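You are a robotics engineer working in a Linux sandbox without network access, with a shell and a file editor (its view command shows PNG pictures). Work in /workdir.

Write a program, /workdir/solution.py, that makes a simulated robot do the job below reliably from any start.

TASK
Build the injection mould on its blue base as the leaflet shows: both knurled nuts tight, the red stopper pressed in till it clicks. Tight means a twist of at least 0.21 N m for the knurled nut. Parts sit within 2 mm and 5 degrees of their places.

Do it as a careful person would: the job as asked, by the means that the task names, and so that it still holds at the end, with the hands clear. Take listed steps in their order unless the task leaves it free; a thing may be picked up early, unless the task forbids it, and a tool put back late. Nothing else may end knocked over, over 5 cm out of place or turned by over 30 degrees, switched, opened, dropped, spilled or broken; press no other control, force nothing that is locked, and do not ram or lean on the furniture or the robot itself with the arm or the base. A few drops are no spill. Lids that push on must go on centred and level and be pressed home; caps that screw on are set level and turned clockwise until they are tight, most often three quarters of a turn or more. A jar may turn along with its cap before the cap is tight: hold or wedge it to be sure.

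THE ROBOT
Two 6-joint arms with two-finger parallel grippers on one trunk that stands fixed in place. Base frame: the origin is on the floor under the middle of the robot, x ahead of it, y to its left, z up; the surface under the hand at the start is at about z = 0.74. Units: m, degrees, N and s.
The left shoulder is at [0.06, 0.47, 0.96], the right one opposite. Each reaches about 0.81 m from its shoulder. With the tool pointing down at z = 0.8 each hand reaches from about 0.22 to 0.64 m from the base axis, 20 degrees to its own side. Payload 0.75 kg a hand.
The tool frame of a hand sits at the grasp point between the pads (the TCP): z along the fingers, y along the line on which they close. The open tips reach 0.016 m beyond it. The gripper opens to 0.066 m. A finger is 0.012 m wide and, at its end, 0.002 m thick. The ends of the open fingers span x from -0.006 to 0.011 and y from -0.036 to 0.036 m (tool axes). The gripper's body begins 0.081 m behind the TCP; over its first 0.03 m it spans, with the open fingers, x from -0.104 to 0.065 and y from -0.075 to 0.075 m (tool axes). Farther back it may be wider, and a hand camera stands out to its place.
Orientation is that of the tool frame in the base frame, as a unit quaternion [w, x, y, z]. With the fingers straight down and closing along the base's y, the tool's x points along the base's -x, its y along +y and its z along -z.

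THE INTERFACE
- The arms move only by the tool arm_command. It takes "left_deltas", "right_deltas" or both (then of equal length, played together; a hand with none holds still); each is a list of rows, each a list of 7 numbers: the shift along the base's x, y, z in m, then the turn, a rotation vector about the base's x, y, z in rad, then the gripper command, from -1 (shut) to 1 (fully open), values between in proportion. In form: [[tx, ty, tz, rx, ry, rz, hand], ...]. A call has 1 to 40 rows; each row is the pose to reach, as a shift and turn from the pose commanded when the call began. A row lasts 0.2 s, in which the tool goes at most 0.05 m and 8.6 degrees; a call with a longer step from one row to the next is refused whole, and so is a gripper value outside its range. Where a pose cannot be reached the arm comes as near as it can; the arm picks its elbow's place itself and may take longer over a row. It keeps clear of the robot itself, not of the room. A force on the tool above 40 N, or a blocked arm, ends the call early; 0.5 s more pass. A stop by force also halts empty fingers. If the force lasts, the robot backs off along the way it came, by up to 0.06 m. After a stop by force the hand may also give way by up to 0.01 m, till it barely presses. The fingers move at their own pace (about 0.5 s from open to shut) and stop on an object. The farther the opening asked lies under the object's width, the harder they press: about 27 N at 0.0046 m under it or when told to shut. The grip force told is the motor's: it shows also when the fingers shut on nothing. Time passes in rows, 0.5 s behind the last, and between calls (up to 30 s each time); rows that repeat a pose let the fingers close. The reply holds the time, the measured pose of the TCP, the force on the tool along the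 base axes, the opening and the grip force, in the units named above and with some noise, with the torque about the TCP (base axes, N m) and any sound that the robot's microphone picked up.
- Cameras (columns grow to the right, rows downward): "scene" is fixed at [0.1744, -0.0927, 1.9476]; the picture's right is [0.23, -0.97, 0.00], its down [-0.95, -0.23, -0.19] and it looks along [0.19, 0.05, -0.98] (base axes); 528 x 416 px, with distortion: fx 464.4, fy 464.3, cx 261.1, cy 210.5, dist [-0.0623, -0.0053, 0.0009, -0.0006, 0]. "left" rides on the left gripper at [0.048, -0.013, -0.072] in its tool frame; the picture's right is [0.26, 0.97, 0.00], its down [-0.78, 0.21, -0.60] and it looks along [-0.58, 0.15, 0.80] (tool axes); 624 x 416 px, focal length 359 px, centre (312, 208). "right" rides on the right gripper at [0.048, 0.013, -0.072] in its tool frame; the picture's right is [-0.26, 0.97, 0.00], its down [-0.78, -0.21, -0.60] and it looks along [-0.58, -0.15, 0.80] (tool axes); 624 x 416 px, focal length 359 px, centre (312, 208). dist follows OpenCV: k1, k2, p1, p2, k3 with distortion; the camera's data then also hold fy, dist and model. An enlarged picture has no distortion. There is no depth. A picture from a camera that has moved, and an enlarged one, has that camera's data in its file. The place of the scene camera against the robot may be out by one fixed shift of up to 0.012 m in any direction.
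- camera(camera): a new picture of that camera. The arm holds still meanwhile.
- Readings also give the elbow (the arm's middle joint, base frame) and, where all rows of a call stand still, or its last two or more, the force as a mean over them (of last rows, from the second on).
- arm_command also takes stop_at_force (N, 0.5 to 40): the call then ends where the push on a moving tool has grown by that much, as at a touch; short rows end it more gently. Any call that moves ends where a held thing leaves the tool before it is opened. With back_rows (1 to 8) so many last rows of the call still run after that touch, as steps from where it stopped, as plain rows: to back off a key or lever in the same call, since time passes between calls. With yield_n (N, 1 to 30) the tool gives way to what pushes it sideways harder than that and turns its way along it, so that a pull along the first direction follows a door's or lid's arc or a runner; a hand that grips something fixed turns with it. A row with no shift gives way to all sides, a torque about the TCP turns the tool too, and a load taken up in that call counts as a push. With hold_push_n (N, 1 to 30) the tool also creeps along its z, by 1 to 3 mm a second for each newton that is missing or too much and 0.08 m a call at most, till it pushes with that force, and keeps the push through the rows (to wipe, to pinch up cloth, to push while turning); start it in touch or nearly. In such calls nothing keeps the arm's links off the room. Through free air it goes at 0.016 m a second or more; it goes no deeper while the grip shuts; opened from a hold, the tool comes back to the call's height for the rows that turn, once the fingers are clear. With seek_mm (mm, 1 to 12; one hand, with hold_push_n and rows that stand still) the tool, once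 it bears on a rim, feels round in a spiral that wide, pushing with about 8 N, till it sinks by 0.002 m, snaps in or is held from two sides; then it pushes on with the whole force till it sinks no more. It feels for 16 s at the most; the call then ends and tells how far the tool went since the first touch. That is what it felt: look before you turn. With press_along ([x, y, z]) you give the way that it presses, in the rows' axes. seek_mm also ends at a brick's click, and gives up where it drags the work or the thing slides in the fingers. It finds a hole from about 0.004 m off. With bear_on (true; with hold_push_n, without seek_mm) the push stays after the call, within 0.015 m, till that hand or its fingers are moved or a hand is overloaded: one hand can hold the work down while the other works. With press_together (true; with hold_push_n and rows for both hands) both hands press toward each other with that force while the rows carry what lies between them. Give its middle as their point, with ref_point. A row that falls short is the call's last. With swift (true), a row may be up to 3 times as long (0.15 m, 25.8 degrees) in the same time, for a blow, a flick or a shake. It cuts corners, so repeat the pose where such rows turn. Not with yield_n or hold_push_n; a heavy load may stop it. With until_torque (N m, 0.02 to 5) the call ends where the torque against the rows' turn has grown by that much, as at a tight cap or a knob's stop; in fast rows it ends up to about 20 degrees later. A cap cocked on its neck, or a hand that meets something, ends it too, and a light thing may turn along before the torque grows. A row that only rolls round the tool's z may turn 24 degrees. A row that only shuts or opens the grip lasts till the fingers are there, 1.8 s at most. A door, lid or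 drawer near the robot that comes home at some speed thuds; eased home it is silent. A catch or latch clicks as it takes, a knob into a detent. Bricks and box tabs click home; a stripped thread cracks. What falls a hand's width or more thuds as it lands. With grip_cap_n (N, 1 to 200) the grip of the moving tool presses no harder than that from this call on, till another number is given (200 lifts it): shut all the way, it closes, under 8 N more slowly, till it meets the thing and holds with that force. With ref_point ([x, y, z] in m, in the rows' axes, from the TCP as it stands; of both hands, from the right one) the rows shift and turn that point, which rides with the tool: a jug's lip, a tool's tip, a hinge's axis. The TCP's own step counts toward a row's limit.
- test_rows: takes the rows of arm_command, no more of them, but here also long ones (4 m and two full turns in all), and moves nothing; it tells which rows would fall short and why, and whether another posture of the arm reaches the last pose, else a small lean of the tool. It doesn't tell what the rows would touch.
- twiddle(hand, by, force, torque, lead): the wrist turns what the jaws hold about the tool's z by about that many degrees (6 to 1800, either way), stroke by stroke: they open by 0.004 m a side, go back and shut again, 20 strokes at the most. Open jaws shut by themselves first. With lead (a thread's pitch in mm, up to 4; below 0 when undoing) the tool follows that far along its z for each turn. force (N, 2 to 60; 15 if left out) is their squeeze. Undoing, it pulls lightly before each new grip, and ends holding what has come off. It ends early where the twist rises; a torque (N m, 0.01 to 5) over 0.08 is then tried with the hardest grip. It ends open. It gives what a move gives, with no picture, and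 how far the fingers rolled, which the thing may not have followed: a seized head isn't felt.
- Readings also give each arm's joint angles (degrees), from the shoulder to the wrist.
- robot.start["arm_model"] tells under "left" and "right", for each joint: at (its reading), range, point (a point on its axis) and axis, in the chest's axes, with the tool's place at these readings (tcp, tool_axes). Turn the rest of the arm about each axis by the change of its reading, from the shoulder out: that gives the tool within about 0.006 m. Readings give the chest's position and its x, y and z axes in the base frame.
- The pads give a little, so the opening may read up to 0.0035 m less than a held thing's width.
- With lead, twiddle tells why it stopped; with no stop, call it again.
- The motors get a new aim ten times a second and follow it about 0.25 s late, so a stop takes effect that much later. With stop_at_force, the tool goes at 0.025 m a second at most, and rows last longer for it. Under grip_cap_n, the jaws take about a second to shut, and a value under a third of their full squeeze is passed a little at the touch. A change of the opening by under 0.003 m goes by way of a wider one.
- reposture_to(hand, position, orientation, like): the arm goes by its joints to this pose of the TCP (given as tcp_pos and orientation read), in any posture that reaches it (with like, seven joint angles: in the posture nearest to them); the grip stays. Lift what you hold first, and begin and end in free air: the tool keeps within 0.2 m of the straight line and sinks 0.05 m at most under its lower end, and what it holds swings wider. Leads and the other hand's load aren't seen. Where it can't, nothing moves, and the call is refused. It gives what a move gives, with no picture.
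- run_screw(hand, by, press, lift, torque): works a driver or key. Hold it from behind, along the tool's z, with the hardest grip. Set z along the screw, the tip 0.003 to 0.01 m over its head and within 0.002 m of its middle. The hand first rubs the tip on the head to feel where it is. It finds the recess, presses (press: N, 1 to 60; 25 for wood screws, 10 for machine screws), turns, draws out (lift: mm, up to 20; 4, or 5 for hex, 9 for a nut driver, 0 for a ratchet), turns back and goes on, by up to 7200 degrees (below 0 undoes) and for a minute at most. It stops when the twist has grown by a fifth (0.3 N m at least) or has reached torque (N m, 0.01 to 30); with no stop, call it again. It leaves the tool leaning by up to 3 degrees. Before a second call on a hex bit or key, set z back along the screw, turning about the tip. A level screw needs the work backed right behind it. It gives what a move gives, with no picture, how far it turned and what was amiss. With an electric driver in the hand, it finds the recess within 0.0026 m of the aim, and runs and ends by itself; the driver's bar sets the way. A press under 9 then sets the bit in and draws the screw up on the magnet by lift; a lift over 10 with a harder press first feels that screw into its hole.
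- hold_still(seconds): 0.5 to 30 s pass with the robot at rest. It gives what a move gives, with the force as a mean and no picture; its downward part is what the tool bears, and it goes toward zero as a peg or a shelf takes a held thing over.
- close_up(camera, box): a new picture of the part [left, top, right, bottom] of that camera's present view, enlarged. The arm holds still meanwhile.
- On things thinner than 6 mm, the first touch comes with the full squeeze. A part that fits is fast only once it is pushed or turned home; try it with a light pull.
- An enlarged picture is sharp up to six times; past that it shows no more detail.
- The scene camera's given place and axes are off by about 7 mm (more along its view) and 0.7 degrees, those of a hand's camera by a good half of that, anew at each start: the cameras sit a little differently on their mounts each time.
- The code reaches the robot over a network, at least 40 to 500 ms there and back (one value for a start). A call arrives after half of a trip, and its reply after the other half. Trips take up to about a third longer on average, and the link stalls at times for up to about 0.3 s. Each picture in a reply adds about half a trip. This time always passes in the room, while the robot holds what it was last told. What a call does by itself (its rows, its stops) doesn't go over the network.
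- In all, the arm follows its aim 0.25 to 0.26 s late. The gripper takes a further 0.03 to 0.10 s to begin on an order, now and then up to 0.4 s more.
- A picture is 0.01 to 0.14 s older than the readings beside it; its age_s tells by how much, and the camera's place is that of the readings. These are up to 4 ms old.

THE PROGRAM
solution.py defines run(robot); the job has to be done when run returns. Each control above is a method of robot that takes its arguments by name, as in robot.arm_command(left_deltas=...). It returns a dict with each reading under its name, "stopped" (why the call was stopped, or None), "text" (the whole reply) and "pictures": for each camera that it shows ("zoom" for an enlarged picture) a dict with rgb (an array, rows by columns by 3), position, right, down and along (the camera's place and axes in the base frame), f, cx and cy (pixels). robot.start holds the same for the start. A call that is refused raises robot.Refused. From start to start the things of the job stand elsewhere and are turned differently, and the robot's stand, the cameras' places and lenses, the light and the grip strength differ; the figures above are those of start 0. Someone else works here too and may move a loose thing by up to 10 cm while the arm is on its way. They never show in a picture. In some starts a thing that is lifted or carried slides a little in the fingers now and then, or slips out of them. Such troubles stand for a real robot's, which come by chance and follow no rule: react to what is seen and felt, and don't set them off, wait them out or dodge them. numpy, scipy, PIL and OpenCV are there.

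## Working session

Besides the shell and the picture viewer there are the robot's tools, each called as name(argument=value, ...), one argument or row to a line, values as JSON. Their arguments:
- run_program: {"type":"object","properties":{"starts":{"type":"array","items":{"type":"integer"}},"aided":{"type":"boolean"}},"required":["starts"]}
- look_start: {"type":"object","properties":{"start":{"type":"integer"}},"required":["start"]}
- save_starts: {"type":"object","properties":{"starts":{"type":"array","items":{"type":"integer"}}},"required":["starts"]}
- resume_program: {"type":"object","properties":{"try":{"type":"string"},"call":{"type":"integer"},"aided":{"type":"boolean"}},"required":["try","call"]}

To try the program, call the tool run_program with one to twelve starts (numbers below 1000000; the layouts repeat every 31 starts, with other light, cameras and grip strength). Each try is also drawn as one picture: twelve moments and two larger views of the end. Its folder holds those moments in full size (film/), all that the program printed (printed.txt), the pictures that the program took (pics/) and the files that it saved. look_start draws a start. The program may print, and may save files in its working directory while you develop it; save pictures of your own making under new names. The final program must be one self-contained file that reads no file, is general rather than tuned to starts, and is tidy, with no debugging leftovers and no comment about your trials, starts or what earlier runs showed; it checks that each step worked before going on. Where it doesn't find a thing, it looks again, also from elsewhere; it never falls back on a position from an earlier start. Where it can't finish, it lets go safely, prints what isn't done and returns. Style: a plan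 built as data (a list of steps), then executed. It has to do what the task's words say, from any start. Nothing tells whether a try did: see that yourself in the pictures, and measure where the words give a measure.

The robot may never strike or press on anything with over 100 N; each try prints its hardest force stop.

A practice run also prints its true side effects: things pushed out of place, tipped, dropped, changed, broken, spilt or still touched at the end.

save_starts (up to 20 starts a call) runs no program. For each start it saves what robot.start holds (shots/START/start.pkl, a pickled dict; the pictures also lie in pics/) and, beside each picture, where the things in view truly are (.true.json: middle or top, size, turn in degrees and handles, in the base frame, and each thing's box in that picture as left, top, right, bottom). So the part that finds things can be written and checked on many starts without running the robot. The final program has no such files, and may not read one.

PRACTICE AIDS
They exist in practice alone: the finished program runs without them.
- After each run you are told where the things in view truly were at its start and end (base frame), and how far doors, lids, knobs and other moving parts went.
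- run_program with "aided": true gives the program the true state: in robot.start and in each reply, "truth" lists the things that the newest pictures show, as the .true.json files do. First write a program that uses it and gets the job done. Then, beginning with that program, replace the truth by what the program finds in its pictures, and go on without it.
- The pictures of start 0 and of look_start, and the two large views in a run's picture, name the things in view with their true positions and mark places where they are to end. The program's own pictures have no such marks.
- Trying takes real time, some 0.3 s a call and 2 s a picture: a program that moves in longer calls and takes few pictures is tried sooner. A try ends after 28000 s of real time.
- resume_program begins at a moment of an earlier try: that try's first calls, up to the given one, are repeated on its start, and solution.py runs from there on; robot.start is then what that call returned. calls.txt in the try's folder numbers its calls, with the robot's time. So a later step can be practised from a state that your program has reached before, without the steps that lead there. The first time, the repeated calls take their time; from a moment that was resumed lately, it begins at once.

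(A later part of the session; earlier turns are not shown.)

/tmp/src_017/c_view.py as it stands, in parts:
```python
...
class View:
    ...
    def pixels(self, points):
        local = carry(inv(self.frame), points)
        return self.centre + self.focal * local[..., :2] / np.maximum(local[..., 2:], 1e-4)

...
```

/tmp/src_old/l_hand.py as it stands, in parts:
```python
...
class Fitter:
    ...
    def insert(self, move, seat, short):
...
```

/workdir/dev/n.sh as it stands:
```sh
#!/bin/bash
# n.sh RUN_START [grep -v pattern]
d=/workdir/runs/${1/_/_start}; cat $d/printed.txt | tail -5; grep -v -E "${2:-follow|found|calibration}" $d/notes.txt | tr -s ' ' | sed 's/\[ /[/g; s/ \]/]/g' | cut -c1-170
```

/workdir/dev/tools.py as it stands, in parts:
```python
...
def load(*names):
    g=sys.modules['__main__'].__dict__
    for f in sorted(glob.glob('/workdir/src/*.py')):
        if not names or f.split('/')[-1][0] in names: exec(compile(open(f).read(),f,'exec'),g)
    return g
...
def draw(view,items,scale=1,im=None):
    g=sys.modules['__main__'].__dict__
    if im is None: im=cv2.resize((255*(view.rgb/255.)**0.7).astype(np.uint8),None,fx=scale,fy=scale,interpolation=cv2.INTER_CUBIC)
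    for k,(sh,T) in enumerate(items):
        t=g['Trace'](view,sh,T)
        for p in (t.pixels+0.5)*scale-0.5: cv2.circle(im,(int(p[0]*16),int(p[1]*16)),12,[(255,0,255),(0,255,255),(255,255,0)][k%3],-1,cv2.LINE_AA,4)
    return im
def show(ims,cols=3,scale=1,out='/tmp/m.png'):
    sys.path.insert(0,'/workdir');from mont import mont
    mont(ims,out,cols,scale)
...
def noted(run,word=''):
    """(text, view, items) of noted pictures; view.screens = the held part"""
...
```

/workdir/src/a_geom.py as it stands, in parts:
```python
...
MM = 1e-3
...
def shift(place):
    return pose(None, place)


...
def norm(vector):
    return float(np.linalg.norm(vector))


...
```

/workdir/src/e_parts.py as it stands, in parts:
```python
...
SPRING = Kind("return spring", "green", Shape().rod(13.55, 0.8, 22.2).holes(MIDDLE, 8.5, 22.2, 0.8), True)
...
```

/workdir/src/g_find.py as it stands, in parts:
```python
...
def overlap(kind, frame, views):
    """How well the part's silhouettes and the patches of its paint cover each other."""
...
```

```bash
cd /workdir; export OMP_NUM_THREADS=1; dev/n.sh 028_54 'follow|calibration' | grep -A40 "STEP put the second return spring on its guide pin 8" | cut -c1-170; python3 dev/v.py 028_54 65:3 73 76:3 81:3 88:3 98:3; cat src/e_parts.py
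```

```text
 735.3 c373 p102 STEP put the second return spring on its guide pin 8
 735.3 c373 p102 route return spring [0, 5, 1] 10.41 left lean 28 59 slack 208 231 roll -55 153 tip [1.73 0. 1.7] checked 15 60
 744.9 c375 p103 confirm return spring 0.39 [-0.02 0.7 0.37 -1.03 0.6 -0.86]
 748.0 c377 p103 settled 1.00 [0.21 0.85 0.56 0.29 -0.2 0.14]
 750.8 c379 p103 gripped return spring 12.10 of 13.60 27.40
 759.0 c382 p104 grip return spring 0.48 [1.03 -0.21 -3.08 0.04 -2.17 -0.05]
 767.5 c388 p105 confirm return spring 0.54 [-0.68 -4.41 1.71 -0.34 0.14 0.04]
 767.5 c388 p105 STEP put the second return spring on its guide pin 9
 767.5 c388 p105 route return spring [0, 1] 4.42 left lean 9 9 slack 189 29 roll -3 23 tip [-1.04 0. -3.21] checked 3 4
 773.9 c390 p106 confirm return spring 0.65 [-3.89 2.31 -0.43 0.27 0.13 -0.07]
 777.5 c392 p106 settled 1.00 [-0.42 0.24 1.14 -0.15 0.06 -0.12]
 782.0 c395 p106 gripped return spring 12.70 of 13.60 27.00
 782.0 c395 p106 vantage 0.15 0.15 [0. 0. 0. 0.]
 788.3 c397 p107 grip return spring 0.45 [-0.61 -0. -0.93 -0.73 -1.35 -0.14]
 788.3 c398 p108 mould 0.65 211.42 [-0.26 1.61 -1.78 0.35 0.19 0.03]
 793.5 c400 p108 sunk 54 [-0.63 0.89 53.7] OK
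 795.5 c401 p108 sunk 34.80 [-0.25 0.3 38.2] OK
 798.8 c404 p109 mould 0.64 263.78 [-0.37 -0.05 -1.96 0.47 0.18 -0.07]
 798.8 c404 p109 seated return spring 0.66 [0.23 0.32 -0.68 -0.34 -0.37 -0.]
 798.8 c404 p109 TRUE return spring [-34.01 0.14] [37. 60.] 0 114.00
 798.8 c404 p109 TRUE return spring [34.99 0.88] [37. 60.] 0 36.00
 798.8 c404 p109 STEP put the core plate on the pillars 1
 798.8 c404 p109 route core plate [0, 1] 4.33 left lean 10 9 slack 35 64 roll 62 28 tip [1.04 0. -5.91] checked 2 5
 804.2 c406 p110 confirm core plate 0.68 [0.31 -1.17 -1.28 -1.17 0.11 -0.33]
 806.5 c407 p110 settled 1.00 [0.58 0.07 0.51 0.06 -0.02 -0.06]
 810.0 c409 p110 gripped core plate 55.80 of 56.00 26.90
 810.0 c409 p110 vantage 5.67 0.92 [50. 86.6 0. 0.]
 814.6 c411 p111 grip core plate 0.75 [0.22 0.04 -0.67 0.32 1.09 -0.64]
 814.6 c412 p112 mould 0.67 70.95 [0.15 -0.33 -1.74 -0.06 0.02 0.13]
 820.7 c414 p112 sunk 119 [-0.53 0.06 118.68] OK
 824.6 c416 p112 sunk 100 [-0.35 0.69 97.78] OK
 828.6 c418 p112 sunk 80 [-0.31 -0.11 79.62] OK
 830.9 c419 p112 sunk 57.80 [0.23 0.1 61.06] OK
 836.6 c423 p113 mould 0.53 71.23 [-0.07 0.21 -0.74 0.49 -0. -0.04]
 836.6 c423 p113 seated core plate 0.67 [0.11 -0.04 -0.51 -0.13 0.23 -0.09]
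 836.6 c423 p113 TRUE core plate [0. 0.] [61. 77.] 0 0.00
 836.6 c423 p113 STEP put the first core insert into its pocket 1
 836.6 c423 p113 route core insert [0, 1] 4.32 left lean 10 9 slack 62 50 roll -6 -6 tip [0.61 0. 0.85] checked 2 2
 842.5 c425 p114 confirm core insert 0.68 [0.27 -0.18 -0.19 -0.09 -0.97 -0.08]
 845.6 c427 p114 settled 1.00 [-1.4 -0.56 -1. 0.11 0.16 -0.15]
 848.5 c429 p114 gripped core insert 20.80 of 22.00 27.60


# ---------------------------------------------------------------- the parts

class Kind:
    """A kind of part. Its frame lies in its middle, with x along the mould and z up; a fingertip fits into its hooks."""

    def __init__(self, name, paint, shape, reversible=False, hooks=()):
        self.name, self.paint, self.reversible, self.hooks, self.round = name, paint, reversible, hooks, not shape.hulls
        heights = shape.edges[:, 2]
        self.shape = Shape().join(shape, shift(-Z * (heights.min() + heights.max()) / 2))
        self.points = self.shape.skin()
        self.size = np.ptp(self.points, axis=0)
        self.plate, self.mass = self.size[0] > 0.08, 2600 * self.size.prod()
        self.spins = np.array([pose(rot(Z * angle * DEG)) for angle in range(0, 360, 15 if self.round else 180)])
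        self.flips = np.array([np.eye(4), pose(rot(np.pi * X))][:1 + reversible])

    def like(self, frame, other):
        """Of the poses in which the part looks as it does at frame, the one nearest to the other pose."""
        frames = (frame @ self.flips[:, None] @ self.spins).reshape(-1, 4, 4)
        frame = frames[(frames[:, :3, :3] * other[:3, :3]).sum((1, 2)).argmax()]
        return pose(rot(swing(other[:3, 2], frame[:3, 2])) @ other[:3, :3], frame[:3, 3]) if self.round else frame

    def resting(self, turn, place):
        """The pose with that turn in which the part's lowest point is level with the place."""
        return pose(turn, place - Z * (self.points @ turn[2]).min())


def tube(outer, inner, height, chamfer, inner_chamfer):
    return Shape().rod(outer, 0, height, (chamfer, chamfer)).holes(MIDDLE, inner, height, 0, inner_chamfer)


MIDDLE = pair(0)
PILLAR = 12 * MM
BASE = Kind("mould base", "blue", Shape().block(178.6, 99.3, 15.8, (0, 0, 1.8)).rod(12, 18, 105, (None, None), pair(58))
            .rod(7.95, 109, 126, (None, 1.1), pair(58)).rod(6, 18, 60, (None, 1), pair(34))
            .rod(6, 18, 27, (None, 1), pair(58, 19)).hull([(x, y, z) for x, y in pair(87, 47) for z in (0, 2)]))
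SPACER = Kind("spacer block", "black", Shape().block(26, 55.9, 42.8).holes(MIDDLE, 13.4, 42.8, 0).holes(pair(0, 19), 7.3, 42.8, 0), True)
EJECTOR = Kind("ejector plate", "red", Shape().block(86, 49.9, 10).holes(pair(34), 7.3, 10, 0).holes(pair(17), 13.4, 10))
PIN = Kind("ejector pin", "steel", Shape().rod(11.8, 0, 4, (0.6, 0)).rod(6, 4, 63, (None, 1)))
PIN_LIE = 92.8 * DEG  # how far a pin is tipped when it lies on its head and its point
PIN_HEAD = Shape().rod(11.8, -31.5, -27.5)
RETAINER = Kind("retainer plate", "yellow", Shape().block(86, 50, 9).holes(pair(34) + pair(17), 6.9, 9, 0), True)
SPRING = Kind("return spring", "green", Shape().rod(13.55, 0.8, 22.2).holes(MIDDLE, 8.5, 22.2, 0.8), True)
CORE = Kind("core plate", "steel", Shape().block(142, 56, 16).holes(pair(58), 12.6, 16, 0).holes(pair(17), 22.6, 16)
            .holes(pair(17), 7, None, 0), hooks=(-17, 17))
INSERT = Kind("core insert", "orange", tube(22.05, 7.1, 18, 1.2, 1), True)
CAVITY = Kind("cavity plate", "steel", Shape().block(142, 56, 20).holes(pair(58), 18.6, 20, 0).holes(MIDDLE, 10.7, 20)
              .holes(pair(17), 23, None, 0), hooks=(-58, 58))
BUSH = Kind("guide bush", "yellow", tube(17.55, 13.3, 31, 0.9, 0), True)
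TOP = Kind("top plate", "blue", Shape().block(142, 56, 12).holes(pair(58), 19, 12, 0).holes(MIDDLE, 11, 12, 0), True, (-58, 58))
NUT = Kind("knurled nut", "steel", tube(27.8, 8.6, 14, 1, 0.6), True)
SPRUE = Kind("sprue bush", "steel", Shape().rod(9.6, 0, 18.5, (1, None)).rod(24, 18.5, 32, (0, 1)).holes(MIDDLE, 5.4, 32, None, 1))
RING = Kind("locating ring", "black", tube(44, 24.8, 10, 1, 1), True)
STOPPER = Kind("dust stopper", "red", Shape().rod(5, 0, 7.2, (0.8, None)).rod(15.6, 7.2, 20, (0.9, 0.9)))
KINDS = (BASE, CORE, CAVITY, TOP, EJECTOR, RETAINER, SPACER, RING, INSERT, BUSH, STOPPER, SPRING, NUT, SPRUE, PIN)
TWINS = (SPACER, INSERT, BUSH, SPRING, NUT, PIN)
```

View /tmp/m.png

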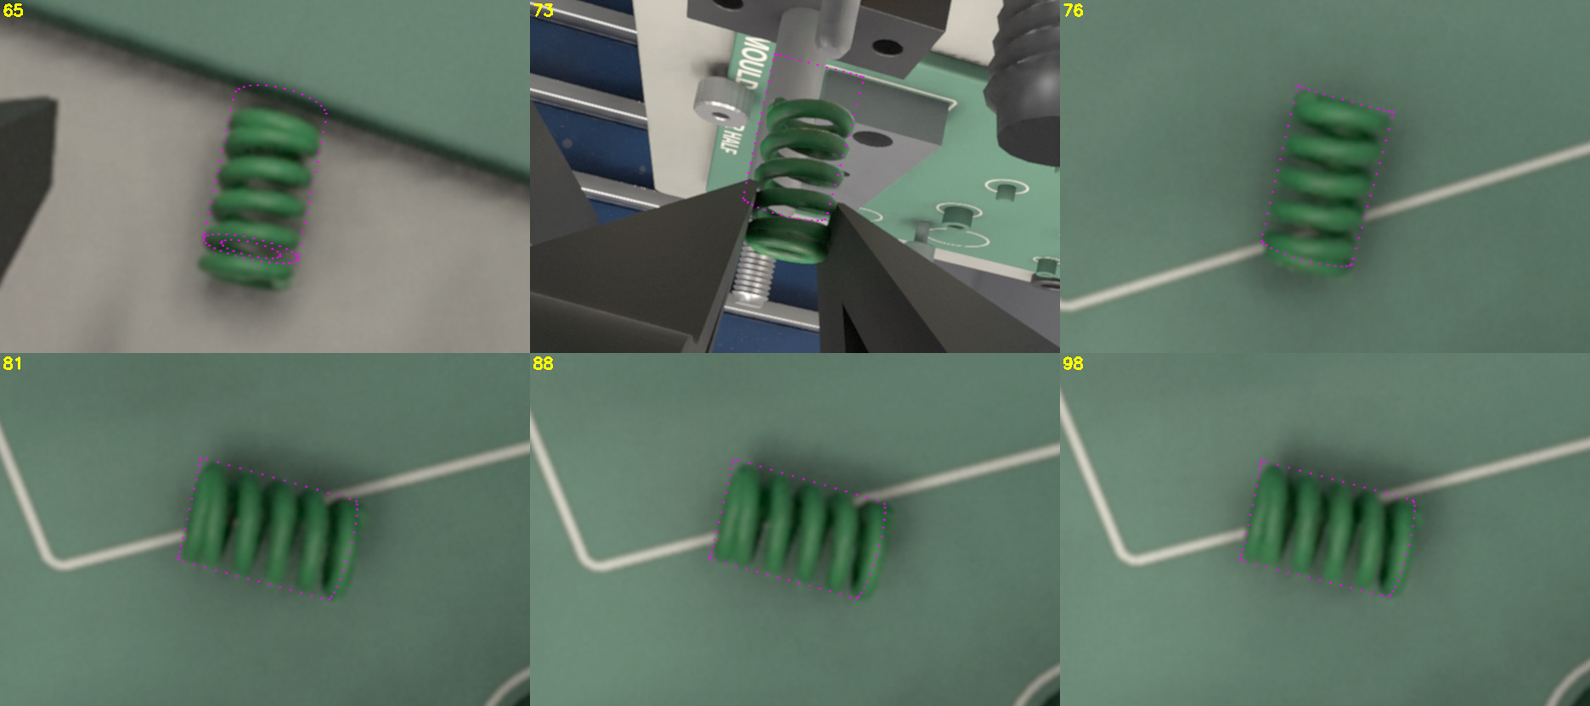

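```bash
cd /workdir; cat src/g_find.py
```

```text
# ---------------------------------------------------------------- finding parts

# Log ratios of red to green and of green to blue, against the table's.
HUES = {"blue": (-0.3, -0.47), "red": (0.81, 0.08), "orange": (0.47, 0.34), "yellow": (0.17, 0.58), "green": (-0.57, 0.39)}


class Relief:
    """The height of the highest thing over each square of a grid on the table."""

    STEP, CORNER, CELLS = 1.5 * MM, np.array([0.0, -0.8]), (700, 1100)

    def __init__(self, things):
        self.heights = np.full(self.CELLS, TABLE, np.float32)
        solids = [carry(frame, corners) for shape, frame in things for corners in shape.solids()]
        for corners in sorted(solids, key=lambda c: c[:, 2].max()):
            fill(self.heights, ((corners[:, :2] - self.CORNER) / self.STEP)[:, ::-1], float(corners[:, 2].max()))
        self.grown = {0: self.heights}

    def under(self, points, margin=0):
        """The greatest height within margin (mm) of each point."""
        if margin not in self.grown:
            self.grown[margin] = cv2.dilate(self.heights, disc(2 * round(margin * MM / self.STEP) + 1))
        cells = np.clip(((points[..., :2] - self.CORNER) / self.STEP + 0.5).astype(int), 0, np.subtract(self.CELLS, 1))
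        return self.grown[margin][cells[..., 0], cells[..., 1]]

    def clearance(self, frames, points, margin):
        """How far the points, carried by each of the frames, could sink before they touch."""
        points = points @ np.swapaxes(frames[..., :3, :3], -1, -2) + frames[..., None, :3, 3]
        return (points[..., 2] - self.under(points, margin)).min(-1)


def disc(across):
    return cv2.getStructuringElement(cv2.MORPH_ELLIPSE, (int(across) // 2 * 2 + 1,) * 2)


def painted(view, kind):
    """Which pixels have the paint of that kind of part, in patches that are not too thin for it."""
    paint, thinnest = key = kind.paint, 3.2 if kind is PIN else 6 if kind.paint == "steel" else 2
    if key not in view.masks:
        table, trays = view.backdrop
        red, green, blue = cv2.split(np.log((cv2.blur(view.tone, (3, 3)) - 15) / (table - 15)).astype(np.float32))
        a, b, light = red - green, green - blue, (red + green + blue) / 3
        scale = view.focal * MM / (view.eye[2] - TABLE + 0.03)
        if paint in HUES:
            x, y = np.divide(HUES[paint], norm(HUES[paint]) ** 2)
            mask = (a * x + b * y > 0.45) & (np.abs(b * x - a * y) < 0.3 * (a * x + b * y)) & ((paint != "green") | (b > 0.235))
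        elif paint == "black":
            mask = (light < -0.45) & (np.abs(b) < 0.14) & (a < 0.12) & (a > np.where(light < -1.1, -0.36, -0.12))
        else:
            sharp = (cv2.morphologyEx(light, cv2.MORPH_GRADIENT, disc(3)) > 0.07).astype(np.uint8)
            apart, on_trays = cv2.morphologyEx(sharp, cv2.MORPH_CLOSE, disc(9 * scale)), view.silhouette(trays, np.eye(4)) > 0
            mask = (np.abs(a + 0.02) < 0.13) & (np.abs(b + 0.03) < 0.1) & (light > -1.0) & ((apart > 0) | on_trays | (cv2.blur(b, (5, 5)) < -0.028))
            if kind is PIN:  # on a coloured part it mirrors the colour, and only its gleam tells
                mask |= ~on_trays & (cv2.morphologyEx(np.minimum(np.minimum(red, green), blue), cv2.MORPH_TOPHAT, disc(10 * scale)) > 0.2)
        view.masks[key] = cv2.morphologyEx(mask.astype(np.uint8), cv2.MORPH_OPEN, disc(max(3, thinnest * scale)))
    return view.masks[key]


def blobs(share, across):
    """How well a patch of that width stands out at each place of a 2 mm grid."""
    return cv2.GaussianBlur(share, (0, 0), 175 * across) - 0.7 * cv2.GaussianBlur(share, (0, 0), 525 * across)


def streaks(share):
    """How well a lying pin, in any direction, stands out at each place of a 2 mm grid."""
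    grid, merits = np.stack(np.mgrid[-50:51:2, -50:51:2, 0:1], -1)[:, :, 0], []
    for way in spokes(36)[:18]:
        along, across = np.abs(grid @ way), grid @ np.cross(Z, way)
        kernels = [(along >= start) * (along < end) * np.exp(-((across - aside) / 2.5) ** 2)
                   for start, end, aside in ((0, 30, 0), (0, 30, -9), (0, 30, 9), (36, 50, 0))]
        middle, left, right, ends = (cv2.filter2D(share, -1, kernel / kernel.sum()) for kernel in kernels)
        merits.append(middle - np.maximum(left, right) - 0.9 * ends)
    return np.max(merits, 0)


class Search:
    """Looks through some views for parts, other than the things that are known already."""

    def __init__(self, views, bench, floors, known, decoys=()):
        self.views, self.bench, self.screens, self.decoys = views, bench, [], decoys
        self.open = [view.free.copy() for view in views]
        local = np.stack(np.mgrid[-0.23:0.34:0.002, -0.52:0.68:0.002, 0:1], -1)[:, :, 0]
        self.allowed = inland(local) > -0.003
        self.floor = carry(bench, local)
        self.floor[..., 2] = Relief(floors).under(self.floor)
        self.floors = floors
        for shape, frame in known:
            self.explain(shape, frame)

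    def explain(self, shape, frame):
        self.screens.append((shape, frame))
        for view, mask in zip(self.views, self.open):
            mask[cv2.dilate(view.silhouette(shape, frame), np.ones((5, 5), np.uint8)) > 0] = 0

    def share(self, kind, height, lowest=TABLE):
        """For each place on the floor, the share of the views that show the part's paint at that height over it."""
        points = np.maximum(self.floor, (-9, -9, lowest)) + Z * height
        votes, seen = np.zeros((2, *points.shape[:2]), np.float32)
        for view, mask in zip(self.views, self.open):
            pixels = view.pixels(points)
            valid = view.holds(pixels) * view.sample(mask, pixels)
            votes += valid * view.sample(painted(view, kind), pixels)
            seen += valid
        return votes / (seen + 0.5)

    def peaks(self, merit, radius, count, weights=None):
        """The places of most merit, each moved to the middle of the weights within the radius."""
        merit = merit * self.allowed
        for _ in range(count):
            best = np.unravel_index(merit.argmax(), merit.shape)
            if merit[best] < 0.06:
                return
            place = self.floor[best]
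            for _ in range(3):
                near = np.linalg.norm((self.floor - place)[..., :2], axis=2) < radius
                place = place if weights is None else np.average(self.floor[near], 0, weights[near] + 1e-6)
                merit[near] = 0
            yield place

    def candidates(self, kind, count):
        """The places where the views agree most on a patch of the part's paint."""
        if kind is PIN:
            low, high = self.share(kind, 0.0045), self.share(kind, kind.size[2])
            lying = np.maximum(streaks(low), streaks(self.share(kind, 0.0045, TABLE + TRAY[2] * MM)))
            return interleaved([self.peaks(lying, 0.02, count + 2), self.peaks(np.minimum(blobs(low, 0.012), 2 * blobs(high, 0.006)), 0.02, count - 2)])
        heights = (0.014, 0.03) if kind in (NUT, SPRUE) else (min(0.7 * kind.size[2], 0.018),)
        shares = [self.allowed * self.share(kind, height) for height in heights]
        return interleaved([self.peaks(blobs(share, kind.size[:2].min()), 0.6 * kind.size.max(), count, share ** 2) for share in shares])

    def best_at(self, kind, place):
        """The merit and pose of the likeliest way in which the part lies about that place."""
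        views = clearest(self.views, self.open, place + 0.01 * Z, kind.size.max() / 2)
        screens = nearby(self.screens, place, kind.size.max() / 2 + 0.07)
        if not views:
            return 0.0, None
        merit, frame = likeliest_pose(kind, place, views, Relief(self.floors + screens), screens + nearby(self.floors[1:], place, 0.1))
        doubts = sum(norm(frame[:3, 3] - decoy) < 0.015 for decoy in self.decoys) + int(inland(carry(inv(self.bench), frame[:3, 3])) < 0.002)
        return merit * 0.6 ** doubts, frame

    def find(self, kinds, least):
        """A pose for as many of the kinds as can be made out with at least that merit, with the kind and the merit of each."""
        found, wanted = [], sorted(kinds, key=KINDS.index)
        while wanted:
            rivals = [kind for kind in wanted if kind.paint == wanted[0].paint and kind.size.max() > 0.8 * wanted[0].size.max()]
            wanted = [kind for kind in wanted if kind not in rivals]
            options = []
            for place in self.candidates(rivals[0], len(rivals) + 4):
                options += [(*self.best_at(kind, place), kind) for kind in dict.fromkeys(rivals)]
                if len(distinct(options, rivals, SURE)) == len(rivals):
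                    break
            for merit, frame, kind in distinct(options, rivals, least):
                found.append((kind, frame, merit))
                self.explain(kind.shape, frame)
        return found


SURE, LIKELY, FAINT = 0.55, 0.32, 0.17


def nearby(things, place, radius):
    return [(shape, frame) for shape, frame in things
            if ((carry(frame, np.vstack(shape.solids())) - place) @ spokes(16).T).min(0).max() < radius]


def interleaved(sources):
    """The places from each source in turn, leaving out those that came up before."""
    given = []
    for place in itertools.chain(*itertools.zip_longest(*sources)):
        if place is not None and all(norm(place - other) > 0.005 for other in given):
            given.append(place)
            yield place


def distinct(options, kinds, least):
    """The best options, one for each of the kinds and no two at one place."""
    chosen, kinds = [], list(kinds)
    for merit, frame, kind in sorted(options, key=lambda option: -option[0]):
        if merit > least and kind in kinds and all(norm(frame[:3, 3] - other[:3, 3]) > 0.9 * kind.size[:2].min() for _, other, _ in chosen):
            chosen.append((merit, frame, kind))
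            kinds.remove(kind)
    return chosen


def clearest(views, masks, place, radius, count=4):
    """The views that show most of what lies around a place, and show it largest."""
    def worth(k):
        pixels = views[k].pixels(place + radius * np.vstack([spokes(8), 0.4 * spokes(8)]))[None]
        shown = np.mean(views[k].holds(pixels) * views[k].sample(masks[k], pixels))
        return (shown - 0.3) * (views[k].focal / norm(views[k].eye - place)) ** 0.5
    return [views[k] for k in sorted(range(len(views)), key=worth, reverse=True)[:count] if worth(k) > 0]


def overlap(kind, frame, views):
    """How well the part's silhouettes and the patches of its paint cover each other."""
    both = either = 0
    for view in views:
        inside = view.silhouette(kind.shape, frame)
        rim = 2 * int(0.005 * view.focal / norm(view.eye - frame[:3, 3])) + 1
        paint = painted(view, kind) & cv2.dilate(inside, np.ones((rim, rim), np.uint8))
        both += cv2.countNonZero(inside & paint & view.free)
        either += cv2.countNonZero((inside | paint) & view.free)
    return both / max(either, 1)


def poised(kind, frame, relief):
    """Whether a part at that pose rests on what lies under it, without sinking into it."""
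    points = carry(frame, kind.points)
    inner = carry(frame, kind.points * (1 - 0.005 / kind.size))
    touching = points[points[:, 2] < relief.under(points, 2) + 0.0025] - frame[:3, 3]
    sunk = np.mean(inner[:, 2] < relief.under(inner) - 0.001)
    return len(touching) > 0 and sunk < 0.02 and (touching @ spokes(12).T).max(0).min() > -0.002


def merit_of(kind, found, views, relief):
    covered = min(1, overlap(kind, found.frame, views) / (0.8 if kind.paint in HUES else 0.5))
    return found.score * (0.3 + 0.7 * covered) * (1 if poised(kind, found.frame, relief) else 0.82)


def lies(kind, step=30):
    """The turns in which a part may rest on a level face, in groups, upright first."""
    yaws = [rot(Z * angle * DEG) for angle in range(0, 180, 20 if kind.plate else step)]
    upright, side = [np.eye(3)] if kind.round else yaws, PIN_LIE if kind is PIN else 90 * DEG
    yield upright
    if not kind.plate:
        axes = [Y] + ([] if kind.reversible else [-Y]) + ([] if kind.round else [X])
        yield [yaw @ rot(axis * side) for axis in axes for yaw in yaws]
        if not kind.reversible and kind is not PIN:
            yield [turn @ rot(np.pi * X) for turn in upright]


def head_first(frame, views, screens):
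    """How well the head of a lying pin shows, and the pin's pose with the head at the end where it shows better."""
    options = []
    for end in (frame, frame @ pose(rot(np.pi * X))):
        if abs(end[2, 2]) < 0.14:
            end = pose(rot(Z * heading(end[:3, 2])) @ rot(Y * PIN_LIE), end[:3, 3])
        prior = stiffness(1.5, 1.5, 5, 0.1, 0.1, 0.1, axes=end)
        options.append((np.mean([max(fit(PIN_HEAD, end @ shift(along * MM * Z), [view], prior, end, screens, (6, 4, 3)).score
                                     for along in (-4, -2, 0, 2, 4)) for view in views]), end))
    return max(options, key=lambda option: option[0])


def likeliest_pose(kind, place, views, relief, screens):
    scale = np.mean([view.focal / norm(view.eye - place) for view in views])
    wide = int(np.clip(0.2 * kind.size.max() * scale, 8, 30))

    def settled(guesses, prior):
        rough = sorted((fit(kind.shape, guess, views[:3], prior, None, screens, (wide, wide * 2 // 3)) for guess in guesses), key=lambda f: -f.score)
        fine = [fit(kind.shape, f.frame, views, prior, None, screens, (wide * 2 // 3, 5, 3)) for f in rough[:2 + len(rough) // 6]]
        return max(((merit_of(kind, f, views, relief), f.frame) for f in fine), key=lambda option: option[0])

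    levels = np.unique(relief.under(place + np.vstack([0 * X, spokes(12)]) * (kind.size.max() / 2 + 0.004)))
    options = []
    for rank, turns in enumerate(lies(kind, 15 if kind is PIN else 30)):
        if all(merit < 0.7 for merit, _ in options):
            merit, frame = settled([kind.resting(turn, np.r_[place[:2], level]) for turn in turns
                                    for level in ([relief.under(place)] if kind.plate else levels)], stiffness(30, 30, 0.7, 1, 1, 40))
            options.append((merit - 0.03 * rank, frame))
    if max(merit for merit, _ in options) > 0.15 and (len(levels) > 1 or all(merit < 0.6 for merit, _ in options)):
        guesses = [frame for _, frame in options[:1 if kind.plate else 2]]
        if not kind.plate:
            guesses += [kind.resting(rot(way * (35 if kind.round else 25) * DEG) @ frame[:3, :3], np.r_[place[:2], levels[0]])
                        for frame in guesses[:1 if kind.round else 2] for way in spokes(8)]
        merit, frame = settled(guesses, stiffness(30, 30, 5, 25, 25, 40))
        options.append((merit - 0.03, frame))
    merit, frame = max(options, key=lambda option: option[0])
    if kind is PIN and frame[2, 2] < 0.9:
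        head, frame = head_first(frame, views, screens)
        merit *= min(1, 0.6 + 2 * head)
    return merit, frame
```

```bash
cd /workdir; dev/n.sh 028_61 'follow|calibration' | grep -B4 -A6 "TROUBLE.*spring" | cut -c1-170; echo; dev/n.sh 028_55 'follow|calibration' | grep -E -A24 "STEP put the locating ring round the sprue bush 1" | cut -c1-170; dev/n.sh 028_55 'follow|calibration' | grep -E "found" | cut -c1-120
```

```text
 520.4 c242 p61 TRUE retainer plate [-1. 0.02] [28. 37.] 0 -1.00
 520.4 c242 p61 STEP put the first return spring on its guide pin 1
 520.4 c242 p61 route return spring [0, 5, 1] 10.75 left lean 27 59 slack 248 236 roll -40 -156 tip [1.73 0. 1.7] checked 8 60
 533.1 c246 p62 confirm return spring 0.34 [-2.01 -5.29 -0.57 0.51 0.01 1.]
 533.1 c246 p62 TROUBLE Trouble('the return spring is not where it was')
 543.0 c250 p64 found return spring [434.73 461.43 746.33] tilt 88 0.58
 543.0 c250 p64 STEP put the first return spring on its guide pin 2
 543.0 c250 p64 route return spring [0, 5, 1] 9.71 left lean 28 59 slack 221 237 roll -53 -156 tip [3.03 0. 5.45] checked 5 60
 549.5 c252 p65 confirm return spring 0.25 [-1.67 -5.66 0.14 -1.38 -0.07 -1.49]
 549.5 c252 p65 TROUBLE Trouble('the return spring is not where it was')
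 566.2 c258 p68 found return spring [434.76 461.32 746.4] tilt 88 0.35
 571.2 c260 p69 confirm return spring 0.42 [-1.79 -0.45 -0.09 1.45 0.14 -0.77]
 571.2 c260 p69 STEP put the first return spring on its guide pin 3
 571.2 c260 p69 route return spring [0, 5, 1] 10.75 left lean 28 59 slack 207 236 roll -60 -156 tip [1.73 0. 1.7] checked 8 60
 579.6 c262 p70 confirm return spring 0.46 [-0.4 -0.16 -0.54 0.47 0.04 -0.52]
 584.6 c265 p70 settled 1.05 [-0.16 -0.26 0.36 0.01 -0.07 0.18]

1085.4 c564 p109 STEP put the locating ring round the sprue bush 1
1085.4 c564 p109 drag 0 1000.00
1085.4 c564 p109 TROUBLE Trouble('the locating ring cannot be grasped where it lies')
1092.7 c568 p111 found locating ring [665.32 -101.65 750.23] tilt 14 0.66
1092.7 c568 p111 STEP put the locating ring round the sprue bush 2
1092.7 c568 p111 route locating ring [0, 1] 7.07 right lean 38 50 slack 24 127 roll -4 -93 tip [1.53 0. -0.29] checked 2 2
1097.2 c570 p112 confirm locating ring 0.67 [-0.13 0.92 -0.91 -0.06 2.15 -0.06]
1099.3 c571 p112 settled 1.00 [0.07 -0.53 0.25 0.05 -0.1 -0.15]
1102.9 c573 p112 gripped locating ring 41.10 of 44.00 26.20
1102.9 c573 p112 vantage 0.53 0.53 [0. 0. 0. 0.]
1108.5 c575 p113 grip locating ring 0.59 [-1.48 0.24 1.53 -0.46 -0.49 0.55]
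1108.5 c576 p114 mould 0.56 95.93 [-0.19 0.6 -1.38 0.13 0.14 -0.04]
1113.6 c578 p114 sunk 116 [-0.56 0.2 115.93] OK
1115.4 c579 p114 sunk 105.80 [-0.56 1.22 111.33] BLOCKED
1117.1 c581 p115 grip locating ring 0.62 [0. 0. -0. 0. -0.03 -0.]
1117.1 c582 p116 mould 0.23 50.45 [-0.54 -0.29 0.49 -0.08 -0.02 0.01]
1119.7 c583 p116 sunk 105.80 [0.51 1.2 111.29] OK
1122.6 c586 p117 mould 0.53 92.79 [-0.09 1.43 0.17 0.19 -0.02 -0.06]
1122.6 c586 p117 seated locating ring 0.67 [-0.14 -0.44 0.48 0.19 -0.06 -0.]
1122.6 c586 p117 STEP press the stopper in till it clicks 1
1122.6 c586 p117 route dust stopper [0, 1] 4.54 right lean 14 14 slack 265 35 roll 92 -1 tip [0.91 0. 2.22] checked 2 2
1129.7 c588 p118 confirm dust stopper 0.62 [3.36 0.61 0.24 0.21 0.08 -0.01]
1132.8 c590 p118 settled 1.00 [-0.76 0.42 0.45 0.04 -0.19 0.08]
1135.7 c592 p118 gripped dust stopper 14.30 of 15.60 26.00
1135.7 c592 p118 vantage 0.22 0.22 [0. 0. 0. 0.]
 68.0 c40 p18 found mould base [511.19 96.55 804.02] tilt 0 0.74
 68.0 c40 p18 found core plate [594.53 310.37 756.06] tilt 0 0.79
 68.0 c40 p18 found cavity plate [321.72 -106.98 756.42] tilt 13 0.69
 68.0 c40 p18 found top plate [601.3 -139.89 754.2] tilt 0 0.81
 68.0 c40 p18 found ejector plate [384.5 291.27 753.75] tilt 1 0.74
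 68.0 c40 p18 found retainer plate [383.42 426.37 753.38] tilt 0 0.75
 68.0 c40 p18 found spacer block [346.36 78.52 760.07] tilt 0 0.77
 68.0 c40 p18 found spacer block [411.85 159.11 762.01] tilt 0 0.76
 68.0 c40 p18 found locating ring [666.1 -102.28 745.33] tilt 1 0.51
 68.0 c40 p18 found core insert [502.69 550.23 749.24] tilt 0 0.75
 68.0 c40 p18 found core insert [432.39 566.4 749.67] tilt 0 0.72
 68.0 c40 p18 found guide bush [565.61 -359.94 748.77] tilt 90 0.70
 68.0 c40 p18 found guide bush [541.26 -269.21 762.59] tilt 0 0.54
 68.0 c40 p18 found dust stopper [411.96 -385.13 749.8] tilt 0 0.72
 68.0 c40 p18 found return spring [607.03 411.49 758.97] tilt 0 0.63
 68.0 c40 p18 found return spring [436.47 264.69 759.12] tilt 0 0.63
 68.0 c40 p18 found knurled nut [314.12 -206.48 747.68] tilt 0 0.71
 68.0 c40 p18 found knurled nut [676.09 -206.7 746.52] tilt 0 0.70
 68.0 c40 p18 found sprue bush [413.93 -247.5 764.12] tilt 0 0.66
1092.7 c568 p111 found locating ring [665.32 -101.65 750.23] tilt 14 0.66
```

```bash
cd /workdir; for r in 81 33 38 49 54 55 61 39; do echo "== $r"; grep -h TROUBLE runs/028_start$r/notes.txt | sed 's/.*Trouble(//' | cut -c1-70 | sort | uniq -c | sort -rn; grep STEP runs/028_start$r/notes.txt | awk '$NF>3' | tail -1; grep TRUE runs/028_start$r/notes.txt | grep -E "spring|pin|insert" | tr -s ' ' | sed 's/\[ /[/g' | awk '{k=$6 ($7 ~ /-/); a[k]=$0} END{for(k in a) print a[k]}' | cut -d' ' -f6- | tr '\n' '|'; echo; done
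```

```text
== 81
 184.6 c81 p27 STEP draw the base within easy reach 4
core insert [-17.02 -0.55] [69. 87.] 0 27.00|ejector pin [-18.02 -0.62] [24. 87.] 0 -75.00|return spring [35.22 -0.8 ] [37. 60.] 0 57.00|return spring [-33.23 0.98] [37. 60.] 0 78.00|core insert [17.11 -0.45] [69. 87.] 0 -23.00|ejector pin [16.11 -0.55] [24. 87.] 0 -45.00|
== 33
     12 'the mould is not where it was')
      1 'the top plate does not sit right')
      1 'the top plate does not go in')
      1 'the pin does not go into its recess')
      1 'the knurled nut has moved')
      1 'the cavity plate does not sit right')
      1 'the arm was stopped: stopped in row 9 (right hand): the held thing le
      1 'the arm was stopped: stopped in row 23 (right hand): the held thing l
      1 'the arm was stopped: stopped in row 15 (right hand): the held thing l
      1 'the arm was stopped: stopped in row 14 (left hand): the held thing le
      1 'the arm was stopped: stopped in row 13 (left hand): the held thing le
      1 'the arm was stopped: stopped in row 12 (left hand): the held thing le
      1 'the arm was stopped: stopped in row 10 (left hand): the held thing le
2143.8 c1125 p243 STEP screw the second knurled nut tight 5
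insert [-17.03 -0.27] [69. 87.] 0 46.00|ejector pin [-16.03 -0.3 ] [24. 87.] 0 -45.00|return spring [35.01 -0.4 ] [37. 60.] 0 198.00|return spring [-34.05 -0.64] [37. 60.] 0 199.00|insert [17.98 -0.77] [69. 87.] 0 128.00|ejector pin [16.98 -0.75] [24. 87.] 0 268.00|
== 38
      1 'the core insert is not where it was')
      1 'the cavity plate does not sit right')
core insert [-18.03 -0.19] [69. 87.] 0 17.00|ejector pin [-17.03 -0.25] [24. 87.] 0 2.00|return spring [33.13 -0.7 ] [37. 60.] 0 95.00|return spring [-34.06 -0.37] [37. 60.] 0 37.00|core insert [17.1 -0.87] [69. 87.] 0 165.00|ejector pin [16.1 -0.82] [24. 87.] 0 60.00|
== 49
      1 'the arm was stopped: stopped in row 20 (left hand): the held thing le
      1 'the arm was stopped: stopped in row 17 (right hand): the held thing l
 173.5 c81 p27 STEP draw the base within easy reach 4
core insert [-17.01 -0.75] [69. 87.] 180 -75.00|ejector pin [-17. 0.18] [24. 87.] 0 -46.00|return spring [34. -0.4] [37. 60.] 0 203.00|return spring [-33. 0.39] [37. 60.] 0 128.00|core insert [17. -0.25] [69. 87.] 0 209.00|ejector pin [18. -0.19] [24. 87.] 0 -45.00|
== 54
      6 'the return spring is not where it was')
      1 'the return spring lies badly in the fingers')
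 767.5 c388 p105 STEP put the second return spring on its guide pin 9
core insert [-17.02 0.64] [69. 87.] 0 232.00|ejector pin [-17. -0.41] [24. 87.] 0 -30.00|return spring [34.99 0.88] [37. 60.] 0 36.00|return spring [-34.01 0.14] [37. 60.] 0 114.00|core insert [17. 0.36] [69. 87.] 0 120.00|ejector pin [16.97 1.41] [24. 87.] 0 -30.00|
== 55
      1 'the locating ring cannot be grasped where it lies')
core insert [-16.03 -0.15] [69. 87.] 0 38.00|ejector pin [-16.03 -0.14] [24. 87.] 0 -74.00|return spring [35. -0.92] [37. 60.] 0 62.00|return spring [-34.06 -0.13] [37. 60.] 0 97.00|core insert [16.98 -0.9 ] [69. 87.] 0 -41.00|ejector pin [18.03 0.04] [24. 87.] 0 -58.00|
== 61
      2 'the return spring is not where it was')
      1 'the arm was stopped: stopped in row 18 (left hand): the held thing le
 603.8 c275 p72 STEP put the first return spring on its guide pin 4
core insert [-18. 0.38] [69. 87.] 180 179.00|ejector pin [-18.02 -0.63] [24. 87.] 0 -47.00|return spring [33.01 0.12] [37. 60.] 0 157.00|return spring [-35.01 -0.07] [37. 60.] 0 -11.00|core insert [16.02 0.66] [69. 87.] 0 175.00|ejector pin [16. -0.33] [24. 87.] 0 -45.00|
== 39
      1 'the arm was stopped: stopped in row 16 (left hand): the held thing le
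core insert [-16.98 0.74] [69. 87.] 0 225.00|ejector pin [-15.98 0.7 ] [24. 87.] 0 -29.00|return spring [35.05 0.41] [37. 60.] 0 -86.00|return spring [-33.97 1.54] [37. 60.] 0 169.00|core insert [17.03 0.26] [69. 87.] 180 239.00|ejector pin [18.03 0.21] [24. 87.] 0 -44.00|
```

```bash
cd /workdir; export OMP_NUM_THREADS=1; cat > /tmp/sp.py <<'E'
import sys;sys.path.insert(0,'dev')
from tools import *
load()
ims=[];rows=[]
for run in sorted(glob.glob('runs/02[0-9]_start*')):
    run=run.split('/')[1]
    try: N=[x for w in ('confirm return spring','grip return spring') for x in noted(run,w)]
    except Exception as e: print(run,e);continue
    for t,v,items in N:
        f=items[0][1]
        ov=[overlap(SPRING,f@shift(k*MM*Z),[v]) for k in np.arange(-7,7.1,1)]
        k=np.argmax(ov)-7
        rows.append((t.split()[0]=='grip',abs(f[2,2])>.9,k,ov[7],max(ov),float(t.split()[3])))
        if abs(k)>=3:
            print(run,v.no,t[:40],k,np.round(ov[7],2),np.round(max(ov),2))
            sc=150/(v.focal*.023/norm(v.eye-f[:3,3]))
            im=draw(v,[(SPRING.shape,f),(SPRING.shape,f@shift(k*MM*Z))],sc);im=cv2.getRectSubPix(im,(260,260),tuple(v.pixels(f[:3,3])*sc));cv2.putText(im,f'{run[:3]}_{run[9:]} {v.no} {k}',(3,15),0,.5,(255,255,0));ims.append(im)
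R=np.array(rows,float)
for g in (0,1):
  for u in (0,1):
    r=R[(R[:,0]==g)&(R[:,1]==u)]
    if len(r): print('grip' if g else 'confirm','upright' if u else 'lying',len(r),*[np.percentile(r[:,j],[0,10,50,90,100]).round(2) for j in (2,3,4,5)])
show(ims,6)
E
python3 /tmp/sp.py
```

```text
020_start14 list index out of range
021_start0 list index out of range
021_start1 list index out of range
021_start21 list index out of range
021_start4 list index out of range
022_start4 77 grip return spring 0.00 [ 1.26 -4.42  0. 7 0.0 0.0
022_start4 79 grip return spring 0.00 [-0.22 -3.75 -0. 7 0.0 0.0
022_start4 81 grip return spring 0.19 [ 0.2  -0.24 -0. 7 0.02 0.02
023_start1 list index out of range
023_start21 list index out of range
024_start1 77 grip return spring 0.43 [ -0.47  -0.24   6 0.74 0.79
027_start50 71 confirm return spring 0.46 [-0.47  1.32  5 0.69 0.76
027_start59 70 grip return spring 0.53 [ 3.69 -0.75 -3. 4 0.1 0.12
027_start59 72 grip return spring 0.53 [ -5.97   0.16   -7 0.0 0.0
028_start54 65 confirm return spring 0.40 [ 8.04 -2.39  3 0.6 0.76
028_start54 92 confirm return spring 0.01 [-4.99  2.85  -7 0.0 0.0
028_start54 73 grip return spring 0.42 [ 6.   -1.05  2. -6 0.39 0.65
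028_start61 62 confirm return spring 0.34 [-2.01 -5.29  4 0.55 0.77
028_start61 65 confirm return spring 0.25 [-1.67 -5.66  5 0.5 0.77
confirm lying 29 [-7.  -0.2  0.   1.4  5. ] [0.   0.59 0.82 0.92 0.93] [0.   0.76 0.83 0.92 0.93] [0.01 0.33 0.42 0.53 0.57]
confirm upright 59 [-2. -2. -1.  0.  5.] [0.68 0.8  0.88 0.94 0.97] [0.69 0.81 0.89 0.94 0.97] [0.46 0.53 0.64 0.72 0.77]
grip lying 8 [0. 0. 0. 0. 0.] [0.74 0.74 0.8  0.88 0.88] [0.74 0.74 0.8  0.88 0.88] [0.28 0.29 0.39 0.51 0.55]
grip upright 63 [-7.  0.  0.  0.  7.] [0.   0.37 0.8  0.87 0.89] [0.   0.38 0.8  0.87 0.89] [0.   0.45 0.53 0.61 0.68]
```

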